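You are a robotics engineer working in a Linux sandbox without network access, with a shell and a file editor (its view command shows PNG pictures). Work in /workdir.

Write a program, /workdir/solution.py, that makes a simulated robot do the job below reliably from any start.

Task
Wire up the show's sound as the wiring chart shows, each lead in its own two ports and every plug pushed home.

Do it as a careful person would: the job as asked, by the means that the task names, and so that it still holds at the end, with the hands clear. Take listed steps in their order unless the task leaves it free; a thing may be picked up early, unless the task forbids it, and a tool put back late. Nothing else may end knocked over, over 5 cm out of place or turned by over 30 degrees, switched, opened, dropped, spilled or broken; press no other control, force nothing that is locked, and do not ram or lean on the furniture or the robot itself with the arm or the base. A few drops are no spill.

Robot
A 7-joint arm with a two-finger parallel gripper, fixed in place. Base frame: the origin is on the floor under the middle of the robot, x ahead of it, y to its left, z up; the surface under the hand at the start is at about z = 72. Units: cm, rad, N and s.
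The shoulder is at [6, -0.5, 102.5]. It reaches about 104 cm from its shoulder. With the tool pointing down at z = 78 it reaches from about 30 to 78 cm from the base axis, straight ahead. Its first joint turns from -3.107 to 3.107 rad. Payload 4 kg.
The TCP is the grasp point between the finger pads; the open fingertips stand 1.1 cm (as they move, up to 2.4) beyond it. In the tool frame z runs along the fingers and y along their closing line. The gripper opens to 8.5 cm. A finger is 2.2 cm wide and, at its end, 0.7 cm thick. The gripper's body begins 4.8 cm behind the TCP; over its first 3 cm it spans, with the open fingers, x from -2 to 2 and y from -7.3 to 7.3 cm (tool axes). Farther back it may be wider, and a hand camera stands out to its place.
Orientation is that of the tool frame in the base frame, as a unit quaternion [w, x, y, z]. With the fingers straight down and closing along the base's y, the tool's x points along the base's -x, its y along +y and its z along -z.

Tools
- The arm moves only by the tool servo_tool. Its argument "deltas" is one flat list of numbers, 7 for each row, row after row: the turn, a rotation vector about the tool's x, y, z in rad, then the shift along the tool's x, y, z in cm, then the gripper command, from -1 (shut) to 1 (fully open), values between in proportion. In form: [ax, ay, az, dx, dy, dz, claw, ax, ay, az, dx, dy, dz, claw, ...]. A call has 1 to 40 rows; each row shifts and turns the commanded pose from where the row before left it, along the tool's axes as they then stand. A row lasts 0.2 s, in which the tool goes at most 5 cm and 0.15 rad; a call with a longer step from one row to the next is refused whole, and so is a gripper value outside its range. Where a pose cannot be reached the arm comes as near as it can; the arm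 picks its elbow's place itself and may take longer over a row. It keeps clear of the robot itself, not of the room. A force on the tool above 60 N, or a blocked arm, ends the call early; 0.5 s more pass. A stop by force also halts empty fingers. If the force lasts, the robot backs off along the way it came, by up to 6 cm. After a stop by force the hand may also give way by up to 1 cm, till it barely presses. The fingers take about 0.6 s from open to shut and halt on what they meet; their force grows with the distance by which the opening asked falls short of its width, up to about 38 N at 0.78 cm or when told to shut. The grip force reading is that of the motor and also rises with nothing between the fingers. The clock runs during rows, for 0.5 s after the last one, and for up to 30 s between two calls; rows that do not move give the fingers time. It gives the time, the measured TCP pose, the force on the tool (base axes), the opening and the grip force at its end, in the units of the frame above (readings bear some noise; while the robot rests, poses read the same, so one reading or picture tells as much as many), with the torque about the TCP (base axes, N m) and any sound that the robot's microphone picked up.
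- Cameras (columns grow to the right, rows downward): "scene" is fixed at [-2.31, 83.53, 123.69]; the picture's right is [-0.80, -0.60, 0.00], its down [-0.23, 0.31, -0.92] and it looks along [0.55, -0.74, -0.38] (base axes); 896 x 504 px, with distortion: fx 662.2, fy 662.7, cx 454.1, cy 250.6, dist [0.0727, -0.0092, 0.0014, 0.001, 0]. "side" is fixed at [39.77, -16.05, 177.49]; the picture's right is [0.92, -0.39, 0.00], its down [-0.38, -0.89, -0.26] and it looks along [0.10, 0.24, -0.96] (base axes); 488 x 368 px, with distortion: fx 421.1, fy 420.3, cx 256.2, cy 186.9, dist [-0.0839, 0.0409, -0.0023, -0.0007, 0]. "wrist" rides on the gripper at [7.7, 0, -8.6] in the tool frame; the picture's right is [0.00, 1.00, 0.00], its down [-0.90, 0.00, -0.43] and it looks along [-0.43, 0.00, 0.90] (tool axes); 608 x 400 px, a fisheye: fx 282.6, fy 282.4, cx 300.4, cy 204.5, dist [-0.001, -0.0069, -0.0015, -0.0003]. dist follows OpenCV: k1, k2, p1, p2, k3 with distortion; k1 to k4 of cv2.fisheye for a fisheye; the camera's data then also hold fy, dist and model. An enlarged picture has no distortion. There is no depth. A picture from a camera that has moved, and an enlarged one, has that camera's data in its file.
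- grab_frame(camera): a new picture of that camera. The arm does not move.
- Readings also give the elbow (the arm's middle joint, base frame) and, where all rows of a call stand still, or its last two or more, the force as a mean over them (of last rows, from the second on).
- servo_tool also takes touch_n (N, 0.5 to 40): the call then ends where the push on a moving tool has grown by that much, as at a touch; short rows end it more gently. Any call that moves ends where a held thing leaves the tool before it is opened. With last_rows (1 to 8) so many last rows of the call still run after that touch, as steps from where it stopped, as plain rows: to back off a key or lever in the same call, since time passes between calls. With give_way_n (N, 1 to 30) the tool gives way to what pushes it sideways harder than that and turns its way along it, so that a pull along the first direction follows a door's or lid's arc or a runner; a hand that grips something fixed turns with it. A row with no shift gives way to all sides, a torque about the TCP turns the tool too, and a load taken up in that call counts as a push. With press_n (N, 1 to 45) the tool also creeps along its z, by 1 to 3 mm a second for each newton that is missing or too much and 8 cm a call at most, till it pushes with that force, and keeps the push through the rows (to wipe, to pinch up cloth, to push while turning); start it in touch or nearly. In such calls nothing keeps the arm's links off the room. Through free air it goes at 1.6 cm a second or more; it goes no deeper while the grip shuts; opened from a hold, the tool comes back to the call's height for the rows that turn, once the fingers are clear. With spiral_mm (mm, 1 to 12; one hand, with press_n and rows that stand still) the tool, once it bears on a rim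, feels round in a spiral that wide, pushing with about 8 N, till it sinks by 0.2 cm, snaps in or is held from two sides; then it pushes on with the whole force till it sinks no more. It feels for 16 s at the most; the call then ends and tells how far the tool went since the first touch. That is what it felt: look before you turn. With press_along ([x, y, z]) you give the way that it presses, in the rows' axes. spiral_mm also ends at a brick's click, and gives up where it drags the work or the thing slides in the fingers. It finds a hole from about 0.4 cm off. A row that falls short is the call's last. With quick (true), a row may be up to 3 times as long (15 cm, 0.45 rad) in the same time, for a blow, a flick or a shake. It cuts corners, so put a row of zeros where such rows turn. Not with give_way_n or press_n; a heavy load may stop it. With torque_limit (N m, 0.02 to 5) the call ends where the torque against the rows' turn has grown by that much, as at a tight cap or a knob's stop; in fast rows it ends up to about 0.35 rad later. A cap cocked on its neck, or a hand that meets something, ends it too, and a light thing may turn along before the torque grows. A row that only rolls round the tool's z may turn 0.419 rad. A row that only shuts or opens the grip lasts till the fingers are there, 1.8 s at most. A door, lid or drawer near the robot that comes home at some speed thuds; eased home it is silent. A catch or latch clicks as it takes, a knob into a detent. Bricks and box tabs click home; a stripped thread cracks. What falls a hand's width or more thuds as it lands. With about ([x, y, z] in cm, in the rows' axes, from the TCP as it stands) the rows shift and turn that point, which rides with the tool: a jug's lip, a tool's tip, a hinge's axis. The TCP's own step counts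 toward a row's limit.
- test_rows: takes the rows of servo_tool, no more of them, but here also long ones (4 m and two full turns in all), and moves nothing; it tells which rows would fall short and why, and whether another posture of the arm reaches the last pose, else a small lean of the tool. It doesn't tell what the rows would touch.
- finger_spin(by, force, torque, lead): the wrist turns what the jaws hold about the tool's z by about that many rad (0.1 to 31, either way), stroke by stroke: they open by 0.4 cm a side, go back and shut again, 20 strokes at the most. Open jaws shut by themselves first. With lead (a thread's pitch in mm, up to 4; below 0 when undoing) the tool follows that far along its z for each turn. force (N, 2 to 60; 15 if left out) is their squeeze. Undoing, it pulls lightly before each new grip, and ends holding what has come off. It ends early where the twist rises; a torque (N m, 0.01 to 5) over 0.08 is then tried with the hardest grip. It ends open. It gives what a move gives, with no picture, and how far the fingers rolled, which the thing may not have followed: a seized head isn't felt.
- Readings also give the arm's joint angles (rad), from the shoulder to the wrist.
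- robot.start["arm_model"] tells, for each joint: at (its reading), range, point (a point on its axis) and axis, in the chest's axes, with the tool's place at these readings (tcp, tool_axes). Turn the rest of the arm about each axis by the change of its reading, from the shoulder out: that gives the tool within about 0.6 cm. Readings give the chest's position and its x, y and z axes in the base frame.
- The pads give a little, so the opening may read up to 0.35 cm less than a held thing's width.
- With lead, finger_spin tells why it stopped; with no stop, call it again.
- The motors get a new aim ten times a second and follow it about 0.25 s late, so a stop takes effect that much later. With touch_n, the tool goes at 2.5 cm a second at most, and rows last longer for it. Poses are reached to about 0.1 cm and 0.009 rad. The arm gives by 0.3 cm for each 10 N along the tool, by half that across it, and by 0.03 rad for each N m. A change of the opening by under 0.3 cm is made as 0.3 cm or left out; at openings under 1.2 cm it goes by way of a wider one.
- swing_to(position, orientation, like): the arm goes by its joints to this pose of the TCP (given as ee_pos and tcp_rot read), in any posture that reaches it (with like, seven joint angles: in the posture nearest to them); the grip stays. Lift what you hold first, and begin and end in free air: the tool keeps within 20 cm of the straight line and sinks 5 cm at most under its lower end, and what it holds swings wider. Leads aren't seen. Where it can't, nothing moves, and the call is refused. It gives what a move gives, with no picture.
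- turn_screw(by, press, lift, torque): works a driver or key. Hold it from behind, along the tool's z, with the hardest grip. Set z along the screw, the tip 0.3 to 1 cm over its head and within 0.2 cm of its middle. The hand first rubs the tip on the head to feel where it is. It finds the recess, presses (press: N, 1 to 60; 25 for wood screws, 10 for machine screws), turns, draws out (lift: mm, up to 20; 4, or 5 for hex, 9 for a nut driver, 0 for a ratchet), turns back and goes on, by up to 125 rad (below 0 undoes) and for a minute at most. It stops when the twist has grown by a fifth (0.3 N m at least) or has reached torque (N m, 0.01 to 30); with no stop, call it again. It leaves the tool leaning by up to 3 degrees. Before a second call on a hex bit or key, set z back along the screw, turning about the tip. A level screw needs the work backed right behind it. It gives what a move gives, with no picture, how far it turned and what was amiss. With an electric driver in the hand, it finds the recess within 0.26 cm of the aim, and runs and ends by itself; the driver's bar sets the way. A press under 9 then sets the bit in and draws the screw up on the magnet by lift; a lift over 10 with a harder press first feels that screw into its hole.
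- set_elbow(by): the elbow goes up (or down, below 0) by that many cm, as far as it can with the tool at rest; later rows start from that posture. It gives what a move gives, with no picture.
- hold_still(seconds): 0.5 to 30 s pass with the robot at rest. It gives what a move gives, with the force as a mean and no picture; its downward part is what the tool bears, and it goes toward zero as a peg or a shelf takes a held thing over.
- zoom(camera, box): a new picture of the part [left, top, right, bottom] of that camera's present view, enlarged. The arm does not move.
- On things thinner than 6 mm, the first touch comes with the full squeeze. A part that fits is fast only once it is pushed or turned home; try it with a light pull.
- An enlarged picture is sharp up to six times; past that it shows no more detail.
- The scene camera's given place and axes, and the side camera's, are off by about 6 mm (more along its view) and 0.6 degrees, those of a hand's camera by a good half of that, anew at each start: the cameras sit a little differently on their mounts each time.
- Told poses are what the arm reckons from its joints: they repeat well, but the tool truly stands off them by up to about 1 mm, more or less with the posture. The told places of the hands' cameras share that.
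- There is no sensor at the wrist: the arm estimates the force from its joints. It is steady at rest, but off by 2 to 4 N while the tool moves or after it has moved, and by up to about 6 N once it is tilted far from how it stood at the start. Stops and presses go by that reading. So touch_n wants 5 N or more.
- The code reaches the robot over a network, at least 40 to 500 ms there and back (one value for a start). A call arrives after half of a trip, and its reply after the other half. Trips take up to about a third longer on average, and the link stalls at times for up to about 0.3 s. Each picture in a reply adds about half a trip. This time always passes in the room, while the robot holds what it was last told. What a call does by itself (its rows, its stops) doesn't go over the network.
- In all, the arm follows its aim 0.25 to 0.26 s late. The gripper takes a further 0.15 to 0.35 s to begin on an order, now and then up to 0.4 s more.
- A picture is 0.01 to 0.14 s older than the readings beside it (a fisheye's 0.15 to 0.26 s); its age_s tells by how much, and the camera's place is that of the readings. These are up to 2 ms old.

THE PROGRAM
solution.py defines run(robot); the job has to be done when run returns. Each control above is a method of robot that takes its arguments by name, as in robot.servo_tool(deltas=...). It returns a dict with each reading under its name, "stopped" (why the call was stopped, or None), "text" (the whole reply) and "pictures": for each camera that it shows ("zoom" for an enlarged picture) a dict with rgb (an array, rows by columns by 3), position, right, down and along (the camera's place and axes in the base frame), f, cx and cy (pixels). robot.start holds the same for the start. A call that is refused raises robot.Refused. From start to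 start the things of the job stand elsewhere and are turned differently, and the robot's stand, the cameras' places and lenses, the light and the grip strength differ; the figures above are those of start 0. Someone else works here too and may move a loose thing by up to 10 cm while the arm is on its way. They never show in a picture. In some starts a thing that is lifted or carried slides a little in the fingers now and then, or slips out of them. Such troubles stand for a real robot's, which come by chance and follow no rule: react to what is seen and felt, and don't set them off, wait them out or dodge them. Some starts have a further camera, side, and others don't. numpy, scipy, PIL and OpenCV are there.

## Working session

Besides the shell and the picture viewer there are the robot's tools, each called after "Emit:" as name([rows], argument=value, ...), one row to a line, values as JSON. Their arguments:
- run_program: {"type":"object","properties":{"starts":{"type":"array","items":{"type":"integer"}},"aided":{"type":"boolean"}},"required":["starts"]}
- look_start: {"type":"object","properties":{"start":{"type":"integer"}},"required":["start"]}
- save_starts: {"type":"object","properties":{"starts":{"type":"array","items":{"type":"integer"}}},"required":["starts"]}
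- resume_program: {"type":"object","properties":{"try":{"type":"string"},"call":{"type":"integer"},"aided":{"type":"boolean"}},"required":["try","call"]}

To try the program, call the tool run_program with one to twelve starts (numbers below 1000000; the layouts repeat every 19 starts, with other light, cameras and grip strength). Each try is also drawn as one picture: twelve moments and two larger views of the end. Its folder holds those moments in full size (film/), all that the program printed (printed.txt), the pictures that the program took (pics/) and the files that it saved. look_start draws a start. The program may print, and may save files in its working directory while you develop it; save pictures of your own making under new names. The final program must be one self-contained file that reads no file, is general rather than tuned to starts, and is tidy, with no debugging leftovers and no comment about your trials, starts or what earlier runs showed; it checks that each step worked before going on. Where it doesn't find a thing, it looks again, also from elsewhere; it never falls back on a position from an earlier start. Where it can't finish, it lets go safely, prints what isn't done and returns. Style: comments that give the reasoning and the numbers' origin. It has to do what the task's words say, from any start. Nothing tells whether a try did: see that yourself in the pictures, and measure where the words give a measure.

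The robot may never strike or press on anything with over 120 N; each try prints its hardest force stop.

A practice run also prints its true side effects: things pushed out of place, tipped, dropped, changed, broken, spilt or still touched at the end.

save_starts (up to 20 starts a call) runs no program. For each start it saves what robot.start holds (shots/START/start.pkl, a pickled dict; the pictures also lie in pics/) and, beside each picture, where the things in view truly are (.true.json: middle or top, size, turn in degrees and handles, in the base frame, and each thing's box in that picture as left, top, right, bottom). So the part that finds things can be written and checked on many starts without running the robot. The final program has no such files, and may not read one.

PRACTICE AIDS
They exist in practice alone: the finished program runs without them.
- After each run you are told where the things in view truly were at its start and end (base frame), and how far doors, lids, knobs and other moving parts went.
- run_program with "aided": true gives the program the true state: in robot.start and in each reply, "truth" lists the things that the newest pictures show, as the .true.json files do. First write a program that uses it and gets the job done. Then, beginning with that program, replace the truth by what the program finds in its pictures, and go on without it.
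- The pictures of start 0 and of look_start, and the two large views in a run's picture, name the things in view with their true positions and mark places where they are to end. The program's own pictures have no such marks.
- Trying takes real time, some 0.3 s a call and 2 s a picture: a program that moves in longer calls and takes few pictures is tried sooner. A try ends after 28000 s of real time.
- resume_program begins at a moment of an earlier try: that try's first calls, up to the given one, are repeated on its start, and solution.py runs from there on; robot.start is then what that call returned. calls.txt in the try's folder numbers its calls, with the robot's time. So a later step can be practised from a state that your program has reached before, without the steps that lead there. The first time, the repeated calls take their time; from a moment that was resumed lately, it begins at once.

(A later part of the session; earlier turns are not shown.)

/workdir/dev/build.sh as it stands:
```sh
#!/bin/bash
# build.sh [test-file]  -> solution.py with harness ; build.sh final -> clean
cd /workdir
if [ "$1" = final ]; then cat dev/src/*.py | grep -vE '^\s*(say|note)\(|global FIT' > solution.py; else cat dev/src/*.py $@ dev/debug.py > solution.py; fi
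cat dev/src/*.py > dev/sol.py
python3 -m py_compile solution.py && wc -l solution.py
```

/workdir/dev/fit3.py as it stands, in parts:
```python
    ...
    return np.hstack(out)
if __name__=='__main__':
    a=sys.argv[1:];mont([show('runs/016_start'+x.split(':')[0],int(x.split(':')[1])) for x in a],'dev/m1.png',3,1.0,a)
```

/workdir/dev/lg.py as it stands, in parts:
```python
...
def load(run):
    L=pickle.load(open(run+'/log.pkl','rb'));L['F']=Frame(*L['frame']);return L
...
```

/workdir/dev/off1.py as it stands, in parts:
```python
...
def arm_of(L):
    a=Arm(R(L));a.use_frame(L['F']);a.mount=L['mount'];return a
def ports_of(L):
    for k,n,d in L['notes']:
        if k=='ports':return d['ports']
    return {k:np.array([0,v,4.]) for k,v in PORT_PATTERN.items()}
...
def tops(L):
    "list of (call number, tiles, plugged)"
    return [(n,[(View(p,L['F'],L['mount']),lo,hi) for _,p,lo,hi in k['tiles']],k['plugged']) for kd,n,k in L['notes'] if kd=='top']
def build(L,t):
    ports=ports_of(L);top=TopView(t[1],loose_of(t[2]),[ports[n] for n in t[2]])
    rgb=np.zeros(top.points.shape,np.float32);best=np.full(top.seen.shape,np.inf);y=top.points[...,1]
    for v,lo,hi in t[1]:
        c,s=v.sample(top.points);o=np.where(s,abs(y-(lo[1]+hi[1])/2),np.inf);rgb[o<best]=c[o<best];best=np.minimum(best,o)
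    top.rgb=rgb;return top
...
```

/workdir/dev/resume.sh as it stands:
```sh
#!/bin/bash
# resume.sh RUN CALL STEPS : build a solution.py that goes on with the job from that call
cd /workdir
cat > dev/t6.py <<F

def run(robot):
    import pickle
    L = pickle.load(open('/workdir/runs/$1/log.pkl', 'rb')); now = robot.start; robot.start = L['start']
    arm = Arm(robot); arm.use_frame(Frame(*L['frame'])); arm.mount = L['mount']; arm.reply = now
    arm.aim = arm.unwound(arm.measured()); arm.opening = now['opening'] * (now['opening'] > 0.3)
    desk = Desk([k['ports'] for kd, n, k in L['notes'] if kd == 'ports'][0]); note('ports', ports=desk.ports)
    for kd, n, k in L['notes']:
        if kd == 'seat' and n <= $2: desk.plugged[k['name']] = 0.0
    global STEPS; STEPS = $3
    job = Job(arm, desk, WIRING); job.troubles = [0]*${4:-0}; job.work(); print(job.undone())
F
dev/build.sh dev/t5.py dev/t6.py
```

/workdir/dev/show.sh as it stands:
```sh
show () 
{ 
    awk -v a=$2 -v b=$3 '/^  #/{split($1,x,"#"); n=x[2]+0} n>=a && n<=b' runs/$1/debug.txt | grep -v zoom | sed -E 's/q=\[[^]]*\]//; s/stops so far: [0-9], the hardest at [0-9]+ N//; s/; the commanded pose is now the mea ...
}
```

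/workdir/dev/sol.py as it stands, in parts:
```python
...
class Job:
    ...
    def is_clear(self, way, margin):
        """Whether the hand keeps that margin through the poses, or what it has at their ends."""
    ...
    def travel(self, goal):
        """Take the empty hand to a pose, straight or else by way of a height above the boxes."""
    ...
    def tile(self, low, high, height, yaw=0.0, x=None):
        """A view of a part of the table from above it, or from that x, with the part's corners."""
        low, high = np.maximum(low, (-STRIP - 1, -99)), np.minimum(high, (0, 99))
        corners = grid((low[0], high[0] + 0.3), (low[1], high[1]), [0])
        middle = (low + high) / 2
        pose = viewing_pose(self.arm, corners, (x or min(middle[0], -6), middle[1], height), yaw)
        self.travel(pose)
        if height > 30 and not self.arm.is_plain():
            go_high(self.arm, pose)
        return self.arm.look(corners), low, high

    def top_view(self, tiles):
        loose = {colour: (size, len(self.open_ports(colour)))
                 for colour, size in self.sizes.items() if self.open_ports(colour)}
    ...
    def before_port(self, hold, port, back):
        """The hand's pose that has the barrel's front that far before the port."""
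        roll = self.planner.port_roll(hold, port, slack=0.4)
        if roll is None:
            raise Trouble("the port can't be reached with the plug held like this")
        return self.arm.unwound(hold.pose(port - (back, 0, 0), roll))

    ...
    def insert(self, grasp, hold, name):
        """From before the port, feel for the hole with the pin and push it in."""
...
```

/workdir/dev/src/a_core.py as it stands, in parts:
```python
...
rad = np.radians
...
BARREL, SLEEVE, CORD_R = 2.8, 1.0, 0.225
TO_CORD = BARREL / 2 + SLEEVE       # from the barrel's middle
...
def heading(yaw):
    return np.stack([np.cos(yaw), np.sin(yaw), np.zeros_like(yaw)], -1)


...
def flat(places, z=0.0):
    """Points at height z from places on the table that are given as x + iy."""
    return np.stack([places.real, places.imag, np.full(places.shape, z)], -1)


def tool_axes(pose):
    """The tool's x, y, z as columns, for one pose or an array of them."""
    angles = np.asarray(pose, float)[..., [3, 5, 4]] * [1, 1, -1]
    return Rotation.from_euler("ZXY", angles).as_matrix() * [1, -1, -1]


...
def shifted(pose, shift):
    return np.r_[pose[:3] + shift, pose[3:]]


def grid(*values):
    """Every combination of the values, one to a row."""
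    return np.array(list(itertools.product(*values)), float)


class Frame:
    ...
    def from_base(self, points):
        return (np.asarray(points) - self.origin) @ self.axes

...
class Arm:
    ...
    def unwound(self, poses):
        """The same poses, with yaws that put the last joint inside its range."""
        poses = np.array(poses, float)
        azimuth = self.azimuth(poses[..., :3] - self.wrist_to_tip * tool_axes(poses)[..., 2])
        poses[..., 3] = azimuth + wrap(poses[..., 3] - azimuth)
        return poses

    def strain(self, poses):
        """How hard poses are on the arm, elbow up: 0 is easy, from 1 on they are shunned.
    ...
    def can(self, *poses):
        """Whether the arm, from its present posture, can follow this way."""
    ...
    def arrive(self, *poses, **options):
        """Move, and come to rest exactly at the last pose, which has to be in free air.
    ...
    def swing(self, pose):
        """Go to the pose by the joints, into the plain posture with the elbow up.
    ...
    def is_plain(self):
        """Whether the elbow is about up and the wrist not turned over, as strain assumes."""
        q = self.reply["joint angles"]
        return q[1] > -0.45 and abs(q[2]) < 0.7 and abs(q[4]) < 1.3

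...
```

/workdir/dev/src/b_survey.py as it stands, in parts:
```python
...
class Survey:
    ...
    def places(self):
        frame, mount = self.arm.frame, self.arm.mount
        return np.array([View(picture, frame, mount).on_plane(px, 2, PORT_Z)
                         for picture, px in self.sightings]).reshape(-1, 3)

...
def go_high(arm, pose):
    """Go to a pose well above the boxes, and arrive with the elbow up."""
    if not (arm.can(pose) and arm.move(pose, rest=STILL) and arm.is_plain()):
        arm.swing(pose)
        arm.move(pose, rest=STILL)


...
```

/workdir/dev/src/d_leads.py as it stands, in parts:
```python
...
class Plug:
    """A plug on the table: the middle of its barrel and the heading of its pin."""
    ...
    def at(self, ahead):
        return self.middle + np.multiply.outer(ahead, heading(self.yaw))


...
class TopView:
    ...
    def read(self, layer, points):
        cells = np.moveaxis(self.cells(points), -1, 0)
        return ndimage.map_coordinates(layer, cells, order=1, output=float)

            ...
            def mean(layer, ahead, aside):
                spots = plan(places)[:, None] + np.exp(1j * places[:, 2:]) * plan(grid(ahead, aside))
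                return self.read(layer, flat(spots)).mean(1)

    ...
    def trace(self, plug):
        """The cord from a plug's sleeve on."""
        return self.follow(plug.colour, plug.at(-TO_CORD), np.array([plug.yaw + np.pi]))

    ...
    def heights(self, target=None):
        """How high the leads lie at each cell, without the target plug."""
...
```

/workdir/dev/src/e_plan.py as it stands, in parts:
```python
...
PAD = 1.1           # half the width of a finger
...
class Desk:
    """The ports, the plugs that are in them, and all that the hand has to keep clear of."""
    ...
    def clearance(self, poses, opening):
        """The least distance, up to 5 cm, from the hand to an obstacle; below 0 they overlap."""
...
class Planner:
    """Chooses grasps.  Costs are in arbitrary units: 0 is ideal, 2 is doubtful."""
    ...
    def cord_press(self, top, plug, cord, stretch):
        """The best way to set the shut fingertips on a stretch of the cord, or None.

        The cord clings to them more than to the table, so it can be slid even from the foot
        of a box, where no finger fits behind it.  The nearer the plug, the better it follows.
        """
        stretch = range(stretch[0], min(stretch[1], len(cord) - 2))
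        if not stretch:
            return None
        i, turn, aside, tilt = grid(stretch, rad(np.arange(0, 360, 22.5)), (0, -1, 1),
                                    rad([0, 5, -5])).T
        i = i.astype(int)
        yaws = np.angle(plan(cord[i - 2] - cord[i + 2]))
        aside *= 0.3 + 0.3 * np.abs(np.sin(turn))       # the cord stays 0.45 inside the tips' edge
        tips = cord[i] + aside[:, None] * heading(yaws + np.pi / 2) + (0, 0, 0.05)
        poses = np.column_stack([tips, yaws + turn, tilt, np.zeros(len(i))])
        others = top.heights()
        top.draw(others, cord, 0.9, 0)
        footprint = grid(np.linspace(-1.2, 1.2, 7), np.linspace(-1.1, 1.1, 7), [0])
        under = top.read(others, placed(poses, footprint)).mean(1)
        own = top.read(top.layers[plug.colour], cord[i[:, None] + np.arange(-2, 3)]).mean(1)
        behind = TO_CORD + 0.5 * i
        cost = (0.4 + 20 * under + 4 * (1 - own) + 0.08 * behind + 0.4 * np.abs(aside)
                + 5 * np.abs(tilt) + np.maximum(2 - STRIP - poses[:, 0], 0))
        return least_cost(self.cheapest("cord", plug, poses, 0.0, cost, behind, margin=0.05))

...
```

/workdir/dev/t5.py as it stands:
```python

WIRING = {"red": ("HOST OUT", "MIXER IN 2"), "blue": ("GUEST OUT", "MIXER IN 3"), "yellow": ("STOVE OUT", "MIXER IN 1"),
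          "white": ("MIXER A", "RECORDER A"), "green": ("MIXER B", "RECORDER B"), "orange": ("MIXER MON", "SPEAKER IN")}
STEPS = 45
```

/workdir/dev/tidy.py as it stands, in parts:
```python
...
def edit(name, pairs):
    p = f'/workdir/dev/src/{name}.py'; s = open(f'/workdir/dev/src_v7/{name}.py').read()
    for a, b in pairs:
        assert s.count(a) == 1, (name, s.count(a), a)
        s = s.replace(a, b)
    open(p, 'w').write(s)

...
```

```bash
        # At a port the fingers first leave the box, lest they scrape up its front.
        away = '''),
('''            way = [grasp.above(HOP), shifted(grasp.goal, (0, 0, HOP)), shifted(grasp.goal, (0, 0, 0.2))]
''', '''            way = [grasp.above(HOP)] + [shifted(grasp.goal, (0, 0, z)) for z in (HOP, 0.2)]
'''),
('''            arm.move(*way, step=0.6, touch_n=15)        # a snag stops the hand before it can tear
''', '''            arm.move(*way, step=0.6, touch_n=SNAG)      # the next look tells how far it got
'''),
('''                if not (self.is_clear([arm.aim, pose], 0.5) and arm.move(pose, step=1.0, touch_n=15)):
''', '''                if not (self.is_clear([arm.aim, pose], 0.5)
                        and arm.move(pose, step=1.0, touch_n=SNAG)):
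'''),
('''            out, turned = [np.r_[min(pose[0], x), pose[1], z, pose[3:]] for pose in (first[-1], last[0])]
''', '''            out, turned = [np.r_[min(p[0], x), p[1], z, p[3:]] for p in (first[-1], last[0])]
'''),
('''            ends = hold.at(np.array([-BARREL - SLEEVE, size[2] + 1.2]))[:, None] + [(0, -1.5, 0), (0, 1.5, 0)]
''', '''            ends = hold.at(np.array([-BARREL - SLEEVE, size[2] + 1.2]))
'''),
('''            view = arm.look(placed(arm.measured(), ends.reshape(-1, 3)))
''', '''            view = arm.look(placed(arm.measured(), np.r_[ends - (0, 1.5, 0), ends + (0, 1.5, 0)]))
'''),
('''            if change < 0.3:
''', '''            if change < 0.3:        # within the reach of the spiral
'''),
('''                if self.is_held(plug.size[0]) and arm.aim[2] > 2:      # lay it back, don't drop it
                    self.carry([shifted(arm.aim, (-3, 0, 0))], [grasp.above(6), grasp.above(0.5)])
''', '''                if self.is_held(plug.size[0]) and arm.aim[2] > 2:   # lay it back, don't drop it
                    self.carry([shifted(arm.aim, (-3, 0, 0))], [grasp.above(6), grasp.above(0.5)])
'''),
('''                    if not (self.press(name, press_n=HARD_PUSH, spiral_mm=3) or arm.reply["stopped"]):
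''', '''                    snapped = self.press(name, press_n=HARD_PUSH, spiral_mm=3)
                    if not (snapped or arm.reply["stopped"]):
'''),
('''        for name in self.open_ports(colour) if tries % 4 == 3 else []:
            if self.gap_at(name) is not None:       # it is in after all
                return self.see_home(name)
        ends = [end for end in top.cord_ends(colour, self.sizes[colour])
                if anchor is None or np.linalg.norm((end.middle - anchor)[:2] - (-2, 0)) > 4]
''', '''        if tries % 4 == 3:      # now and then, see whether it is in its port after all
            for name in self.open_ports(colour):
                if self.gap_at(name) is not None:
                    return self.see_home(name)
        # The cord also ends at the plug that is in; its barrel is 2 cm before the port.
        ends = [end for end in top.cord_ends(colour, self.sizes[colour])
                if anchor is None or abs(plan(end.middle - anchor) + 2) > 4]
'''),
('''        grasp = least_cost(self.planner.edge_pinch(top, end) for end in ends if end.middle[0] < 1 - STRIP)
''', '''        grasp = least_cost(self.planner.edge_pinch(top, end)
                           for end in ends if end.middle[0] < 1 - STRIP)
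'''),
('''            return min(filter(None, grasps), default=None, key=lambda grasp: (
                grasp.cost + min(0.15 * (grasp.plug.middle[0] - outermost), 0.6) + 2 * (grasp.plug.score < SURE)))
''', '''            return min(filter(None, grasps), default=None, key=lambda grasp: (
                grasp.cost + min(0.15 * (grasp.plug.middle[0] - outermost), 0.6)
                + 2 * (grasp.plug.score < SURE)))
'''),
('''        grasp = best(self.planner.for_plugging(top, plug, self.desk.ports[name]) for plug in plugs)
''', '''        port, anchor = self.desk.ports[name], self.anchor(colour)
        grasp = best(self.planner.for_plugging(top, plug, port) for plug in plugs)
'''),
('''self.planner.for_shifting(top, plug, self.anchor(colour)) for plug in plugs)''', '''self.planner.for_shifting(top, plug, anchor) for plug in plugs)'''),
('''            if self.anchor(colour) is None:
                return self.tries[colour] // 6, 1, -abs(self.desk.ports[self.outer_port(colour)][1])
            return self.tries[colour] // 6, 0 if nearest > -6.5 else 2, -nearest
''', '''            put_off = self.tries[colour] // 6
            if self.anchor(colour) is None:
                return put_off, 1, -abs(self.desk.ports[self.outer_port(colour)][1])
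            return put_off, 0 if nearest > -6.5 else 2, -nearest
'''),
('''        return [f"the {colour} plug is not {'known to be home in' if name in self.desk.plugged else 'in'} {name}"
                for name, colour in self.colours.items() if not self.is_home(name)]
''', '''        return [f"the {colour} plug in {name} is not seen to be home" if name in self.desk.plugged
                else f"no {colour} plug is in {name}"
                for name, colour in self.colours.items() if not self.is_home(name)]
'''),
('''    arm.move(np.r_[min(arm.aim[0], -10), arm.aim[1], max(arm.aim[2], 25), arm.aim[3:]])
''', '''    arm.move(raised(arm.aim, 10, 25))       # clear of the boxes and the cords
'''),
])
E
python3 dev/tidy.py && dev/build.sh final && awk 'length>100 {print length": "$0}' solution.py; time (for k in 58 44; do OMP_NUM_THREADS=1 OPENBLAS_NUM_THREADS=1 python3 dev/replay.py 031_start$k & done; wait)
```

```text
1921 solution.py
101:                 spots = plan(places)[:, None] + np.exp(1j * places[:, 2:]) * plan(grid(ahead, aside))
101:                 ends.append(Plug(colour, size, cord[-2] + TO_CORD * along, np.angle(plan(along)), 0))
102:             if not (arm.reply["stopped"] and self.is_clear([arm.aim, slack], 1.0) and arm.can(slack)):
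103:             arm.arrive(shifted(arm.aim, (-1, 0, 0)), self.before_port(hold, port, pin + 1.5), step=1.2)
101:             crossed = from_tip[top.read(top.heights(plug), plug.at(BARREL / 2 + pin - from_tip)) > 0]
All six leads are plugged in as the chart shows.
031_start58 same 523 of 523
All six leads are plugged in as the chart shows.
031_start44 same 852 of 852
real	1m7.346s
user	1m45.885s
sys	0m5.114s
```

```bash
cd /workdir && cat dev/strips.py | head -40; cat dev/off6.py; grep -n "zoom" runs/031_start56/debug.txt | awk -F'#' '{split($2,a," "); if (a[1]>330 && a[1]<350) print a[1]}'
```

```text
from off1 import *
# strips.py cols scale side RUN:n,n ...   (side l/r/a = left half, right half, all)
ims=[];names=[]
for a in sys.argv[4:]:
    r,ns=a.split(':');L=load('runs/0%s_start%s'%tuple(r.split('s')))
    for n in ns.split(','):
        im=draw_top(top_at(L,int(n),True),False);w=im.shape[1]
        ims.append({'l':im[:,:int(w*.56)],'r':im[:,int(w*.44):],'a':im}[sys.argv[3]]);names.append(r+':'+n)
h=min(i.shape[0] for i in ims);w=min(i.shape[1] for i in ims)
mont([np.ascontiguousarray(i[:h,:w]) for i in ims],'dev/m1.png',int(sys.argv[1]),float(sys.argv[2]),names)
from off1 import *
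r,n,c=sys.argv[1:4];L=load(r);arm=arm_of(L);desk=Desk(ports_of(L));P=Planner(arm,desk)
t=[t for t in tops(L) if t[0]<=int(n) and len(t[1])>1][-1];desk.plugged=t[2];top=build(L,t);an=[desk.ports[k] for k in W[c] if k in t[2]]
im=draw_top(top,False)
for p in top.plugs:
    if p.colour!=c: continue
    cord=top.trace(p)
    for g in [P.cord_press(top,p,cord,s) for s in ((3,9),(9,25),(25,50))]+[P.barrel_pinch(top,p)]:
        if g:
            c0=g.cost;P.set_goal(top,cord,g,an[0] if an else None);print(p.middle[:2].round(1),len(cord),g.kind,g.behind,g.pose[:2].round(1),round(c0,2),round(g.cost,2),(g.goal-g.pose)[:2])
332
340
344
347
```

```bash
cd /workdir && python3 dev/strips.py 1 1.0 l 31s56:347 && python3 dev/off6.py runs/031_start56 347 red
```

```text
(no output)
```

View /workdir/dev/m1.png

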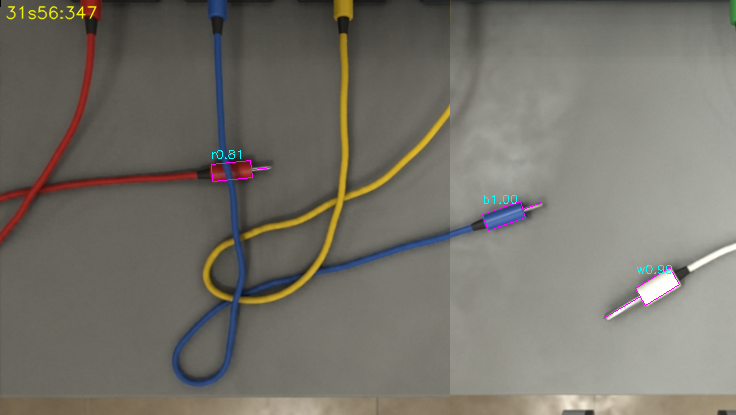

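```bash
cd /workdir && cat > dev/off8.py <<'E'
from off1 import *
L=load('runs/031_start56');arm=arm_of(L);desk=Desk(ports_of(L));P=Planner(arm,desk)
t=[t for t in tops(L) if t[0]<=347 and len(t[1])>1][-1];desk.plugged=t[2];top=build(L,t)
p=[p for p in top.plugs if p.colour=='red'][0];cord=top.trace(p);print(len(cord),cord[::4].round(1)[:,:2].tolist())
print(arm.frame.from_base(arm.shoulder))
for i in (3,9,20):
    if i<len(cord):
        ps=np.array([[*cord[i][:2],0.2,y,0,0] for y in rad(np.arange(0,360,45))]);print(arm.strain(arm.unwound(ps)).round(2),desk.clearance(ps,0.0).round(1))
E
cd /workdir && python3 dev/off8.py
```

```text
29 [[-12.2, 30.2], [-12.4, 32.2], [-12.5, 34.2], [-12.6, 36.2], [-12.8, 38.2], [-13.1, 40.1], [-13.4, 42.1], [-14.0, 44.0]]
[-43.07578465 -38.42639293  30.47      ]
[1.77 1.77 1.77 1.77 1.77 1.77 1.77 1.77] [4.1 2.5 2.7 2.9 4.2 2.5 2.7 2.9]
[2.21 2.21 2.21 2.21 2.21 2.21 2.21 2.21] [4.2 3.5 2.3 2.6 4.3 3.5 2.3 2.6]
[3.02 3.02 3.02 3.02 3.02 3.02 3.02 3.02] [4.7 3.3 2.  3.3 5.  3.3 3.4 5. ]
```

```bash
cd /workdir && cat > dev/ed1.py <<'E'
def edit(name, pairs):
    p = f'/workdir/dev/src/{name}.py'; s = open(p).read()
    for a, b in pairs:
        if b in s and a not in s: continue
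        assert s.count(a) == 1, (name, s.count(a), a)
        s = s.replace(a, b)
    open(p, 'w').write(s)
if __name__ == '__main__':
  edit('e_plan', [
('''                                    rad([0, 5, -5])).T
''', '''                                    rad([0, 5, -5, 18, -18])).T
'''),
('''        aside *= 0.3 + 0.3 * np.abs(np.sin(turn))       # the cord stays 0.45 inside the tips' edge
        tips = cord[i] + aside[:, None] * heading(yaws + np.pi / 2) + (0, 0, 0.05)
        poses = np.column_stack([tips, yaws + turn, tilt, np.zeros(len(i))])
''', '''        # The cord stays 0.45 cm inside the tips' edge.  A hand that leans well over, which
        # gains it 9 cm of reach, has the cord under the lower edge.
        leaning = np.abs(tilt) > rad(10)
        aside *= (0.3 + 0.3 * np.abs(np.sin(turn))) * ~leaning
        tips = cord[i] + aside[:, None] * heading(yaws + np.pi / 2) + (0, 0, 0.05)
        poses = np.column_stack([tips, yaws + turn, tilt, np.zeros(len(i))])
        poses[:, :3] += ((PAD - 0.45) * np.sign(tilt) * leaning)[:, None] * tool_axes(poses)[..., 0]
'''),
  ])
  edit('g_work', [
('''        if height > 30 and not self.arm.is_plain():
            go_high(self.arm, pose)
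''', '''        if height > 30 and not self.arm.is_plain():
            # Up here the posture can be put right.  If not, the view is just as good.
            with contextlib.suppress(self.arm.robot.Refused):
                self.arm.swing(pose)
            self.travel(pose)
'''),
('''            if not (arm.reply["stopped"] and self.is_clear([arm.aim, slack], 1.0) and arm.can(slack)):
''', '''            caught = arm.reply["stopped"]
            if not (caught and self.is_clear([arm.aim, slack], 1.0) and arm.can(slack)):
'''),
('''            arm.arrive(shifted(arm.aim, (-1, 0, 0)), self.before_port(hold, port, pin + 1.5), step=1.2)
''', '''            again = self.before_port(hold, port, pin + 1.5)
            arm.arrive(shifted(arm.aim, (-1, 0, 0)), again, step=1.2)
'''),
('''            crossed = from_tip[top.read(top.heights(plug), plug.at(BARREL / 2 + pin - from_tip)) > 0]
''', '''            over_pin = top.read(top.heights(plug), plug.at(BARREL / 2 + pin - from_tip))
            crossed = from_tip[over_pin > 0]
'''),
  ])
  edit('d_leads', [
('''                spots = plan(places)[:, None] + np.exp(1j * places[:, 2:]) * plan(grid(ahead, aside))
                return self.read(layer, flat(spots)).mean(1)
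''', '''                offsets = np.exp(1j * places[:, 2:]) * plan(grid(ahead, aside))
                return self.read(layer, flat(plan(places)[:, None] + offsets)).mean(1)
'''),
('''                ends.append(Plug(colour, size, cord[-2] + TO_CORD * along, np.angle(plan(along)), 0))
''', '''                middle = cord[-2] + TO_CORD * along
                ends.append(Plug(colour, size, middle, np.angle(plan(along)), 0))
'''),
  ])
E
grep -c "def plan" dev/src/a_core.py; python3 dev/ed1.py && dev/resume.sh 031_start56 332 2 && python3 dev/off6.py runs/031_start56 347 red; python3 - <<'E'
import sys; sys.path.insert(0,'/workdir/dev')
from off1 import *
L=load('runs/031_start56');print(arm_of(L).wrist_to_tip)
E
sed -n '330,336p' runs/031_start56/calls.txt | cut -c1-120
```

```text
1
2010 solution.py
[-12.   27.8] 29 cord 3.9 [-12.2  32.3] 2.31 4.7 [ -1. -15.]
[-12.   27.8] 29 cord 6.9 [-12.3  35.2] 2.88 4.94 [ -1. -15.]
33.34000278148792
330 577.4 s test_rows
331 579.4 s servo_tool
332 579.7 s zoom
333 580.4 s test_rows
334 583.2 s servo_tool
335 584.8 s servo_tool
336 585.0 s test_rows
```

Emit:
resume_program(try="031_start56", call=332)

```text
start 56: the program ran to its end; ended at 697 s after 44 calls; force stops 0; side effects: none; picture: runs/032_start56/film.png
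truly, at the start (base frame, cm): red lead middle [75.6, -32.5, 72.3]; red plug middle [61.3, -27.4, 72.6], turned 18.0 degrees; red plug middle [60.5, -31.1, 72.6], turned 60.0 degrees; blue lead middle [61.2, -22.3, 72.3]; blue plug middle [47.0, -27.5, 72.6], turned 108.0 degrees; blue plug middle [48.7, -30.9, 72.6], turned 64.0 degrees; yellow lead middle [73.0, -40.3, 72.3]; yellow plug middle [58.9, -36.2, 72.6], turned -105.0 degrees; yellow plug middle [57.7, -39.8, 72.6], turned 60.0 degrees; white lead middle [29.1, -20.2, 72.3]; white plug middle [44.9, -18.4, 72.7], turned 73.0 degrees; white plug middle [44.9, -22.1, 72.7], turned -84.0 degrees; green lead middle [20.6, -39.3, 72.3]; green plug middle [36.5, -38.8, 72.7], turned 68.0 degrees; green plug middle [36.2, -42.5, 72.7], turned -89.0 degrees; orange lead middle [19.9, -28.3, 72.3]
truly, at the end (base frame, cm): red lead middle [76.3, -26.7, 73.0]; red plug middle [80.5, -42.3, 76.0], turned 179.0 degrees; red plug middle [60.3, -32.8, 72.6], turned 114.0 degrees; blue lead middle [64.2, -27.7, 73.0]; blue plug middle [72.5, -42.3, 76.0], turned 178.0 degrees; blue plug middle [47.4, -33.4, 72.6], turned -73.0 degrees; yellow lead middle [73.0, -40.3, 72.3]; yellow plug middle [58.9, -36.2, 72.6], turned -105.0 degrees; yellow plug middle [57.7, -39.8, 72.6], turned 60.0 degrees; white lead middle [23.3, -24.3, 73.0]; white plug middle [24.2, -41.9, 76.0], turned -17.0 degrees; white plug middle [40.6, -21.8, 72.7], turned 70.0 degrees; green lead middle [16.7, -36.7, 72.9]; green plug middle [19.4, -43.1, 76.0], turned -2.0 degrees; green plug middle [35.0, -42.2, 72.7], turned -100.0 degrees; orange lead middle [5.1, -27.2, 73.1]
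['no red plug is in MIXER IN 2', 'no blue plug is in MIXER IN 3', 'no white plug is in MIXER A', 'no orange plug is in MIXER MON']
```

```bash
cd /workdir && grep -v "^  #" runs/032_start56/debug.txt | cut -c1-250; source dev/show.sh; show 032_start56 8 44 160 | grep -v "^SCAN" | head -40
```

```text
SCAN r(-11.9 27.9 -84 0.82) b(-15.6 9.8 -72 0.98) w(-21.7 -4.8 89 0.82) o(-15.1 -24.0 80 0.91)
costs red None ('cord', np.float64(3.47))
SHIFT cord red [-11.92  27.91] -84.0 at [-12.08  32.38   0.48] [72.5 18.   0. ] behind 3.9 cost 3.47 by [ -2. -12.] 0.0
TROUBLE a finger came down on something
SCAN r(-12.1 27.6 -84 0.87) b(-15.6 9.7 -72 0.99) w(-21.6 -4.6 90 0.94) o(-15.1 -24.1 77 0.87)
costs red None ('cord', np.float64(4.28))
SHIFT cord red [-12.15  27.57] -84.92 at [-12.48  34.53   0.48] [70.58 18.    0.  ] behind 6.4 cost 4.28 by [ -1. -12.] 0.0
 #8 servo t=621/9 [-20.14 -2.06 25.61] [ 0. 10. 0.] F[ 0. 2. -0.] o=2.80 
 #9 servo t=622/10 [-20.02 -2.14 25.71] [ 0. 10. -0.] F[-0. 1. -1.] o=2.80 
 #12 servo t=626/13 [-24.02 24.06 26.07] [ 0. 10. 15.] F[-2. 4. 1.] o=2.80 
costs red None ('cord', np.float64(3.47))
SHIFT cord red [-11.92 27.91] -84.0 at [-12.08 32.38 0.48] [72.5 18. 0. ] behind 3.9 cost 3.47 by [ -2. -12.] 0.0
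 #15 servo t=632/18 [-12.13 32.29 7.43] [73. 18. -0.] F[-1. 3. 1.] o=0.00 
 #16 servo t=635/20 [-12.1 32.29 2.04] [73. 18. -0.] F[-2. 3. 1.] o=0.00 {'touch_n': 12} 
 #17 servo t=637/23 [-12.07 32.32 0.78] [73. 18. -0.] F[-1. 3. 4.] o=0.00 {'touch_n': 12} 
 #18 servo t=639/26 [-12.8 30.27 7.16] [73. 18. -0.] F[0. 2. 0.] o=0.00 
TROUBLE a finger came down on something
 #20 servo t=643/28 [-26.21 30.34 25.09] [-0. 20. 15.] F[-1. 3. -0.] o=0.00 
 #21 servo t=645/29 [-26.31 30.39 25.31] [-0. 20. 15.] F[-2. 2. -1.] o=0.00 
 #24 servo t=648/33 [-26.31 10.95 24.95] [-0. 20. -0.] F[0. 3. 1.] o=0.00 
 #27 servo t=652/36 [-26.32 -12.01 24.96] [-0. 20. -0.] F[-1. 2. 2.] o=0.00 
 #30 servo t=656/39 [-23. -41.49 25.74] [90. 10. -0.] F[-2. 3. 0.] o=0.00 
 #31 swing t=663/43 [-22.93 -41.53 25.66] [90. 10. 0.] F[-1. 3. 0.] o=0.00 
 #33 servo t=665/45 [-22.96 -41.48 25.67] [90. 10. -0.] F[-0. 3. 1.] o=0.00 
costs red None ('cord', np.float64(4.28))
SHIFT cord red [-12.15 27.57] -84.92 at [-12.48 34.53 0.48] [70.58 18. 0. ] behind 6.4 cost 4.28 by [ -1. -12.] 0.0
 #36 servo t=673/52 [-12.35 34.54 7.79] [71. 18. 0.] F[-1. 3. 1.] o=0.00 
 #37 servo t=674/53 [-12.42 34.62 7.49] [71. 18. 0.] F[-0. 3. 0.] o=0.00 
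 #38 servo t=678/56 [-12.42 34.58 2.14] [71. 18. 0.] F[-1. 2. 2.] o=0.00 {'touch_n': 12} 
 #39 servo t=680/59 [-12.42 34.64 0.77] [71. 18. 0.] F[-2. 1. 4.] o=0.00 {'touch_n': 12} 
 #40 servo t=681/61 [-12.42 34.64 0.75] [71. 18. 0.] F[-2. -1. 6.] o=0.00 
 #42 servo t=687/76 [-13.34 22.83 0.77] [71. 19. 0.] F[-3. 6. 3.] o=0.00 {'touch_n': 15} 
 #43 servo t=689/80 [-14.15 20.48 6.94] [71. 18. 0.] F[-2. 2. 1.] o=0.00 
 #44 servo t=697/84 [-14.18 20.62 25.49] [71. 18. 0.] F[-2. 3. 1.] o=0.00 {'touch_n': 12} 
```

View /workdir/runs/032_start56/film.png

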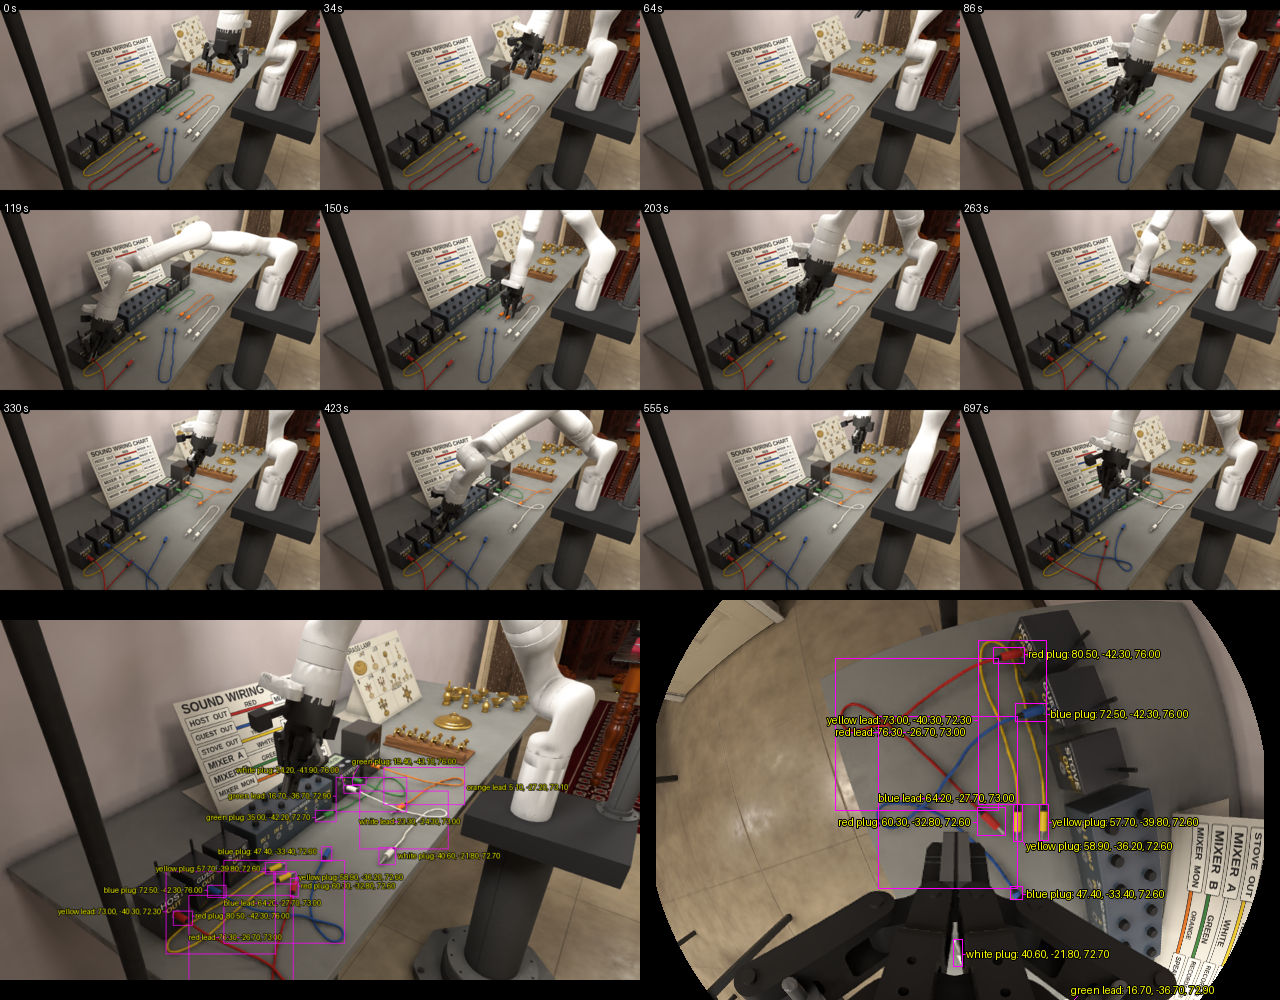

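```bash
cd /workdir && cat > dev/ed2.py <<'E'
from ed1 import edit
edit('e_plan', [
('''        # The cord stays 0.45 cm inside the tips' edge.  A hand that leans well over, which
        # gains it 9 cm of reach, has the cord under the lower edge.
''', '''        # The cord stays 0.45 cm inside the tips' edge.  A hand that leans well over, which
        # gains it 10 cm of reach, has the cord under the edge that is then 0.3 cm lower.
'''),
('''        poses = np.column_stack([tips, yaws + turn, tilt, np.zeros(len(i))])
        poses[:, :3] += ((PAD - 0.45) * np.sign(tilt) * leaning)[:, None] * tool_axes(poses)[..., 0]
''', '''        ahead = (PAD - 0.45) * np.sign(tilt)[:, None] * heading(yaws + turn)
        tips[leaning] += ahead[leaning] + (0, 0, 0.3)
        poses = np.column_stack([tips, yaws + turn, tilt, np.zeros(len(i))])
'''),
])
E
cd dev && python3 ed2.py && cd .. && sed -i 's/^STEPS = 45//' dev/t5.py && dev/build.sh dev/t5.py && python3 dev/off6.py runs/031_start56 347 red; python3 -c "
for l in (0,2,4,5,8,9,11,12,13,16,17,18): print(l+19*7, end=', ')"
```

```text
2000 solution.py
[-12.   27.8] 29 cord 3.9 [-12.1  32.3] 2.31 4.71 [ -1. -15.]
[-12.   27.8] 29 cord 6.9 [-12.3  35.3] 2.89 4.94 [ -1. -15.]
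133, 135, 137, 138, 141, 142, 144, 145, 146, 149, 150, 151, 
```

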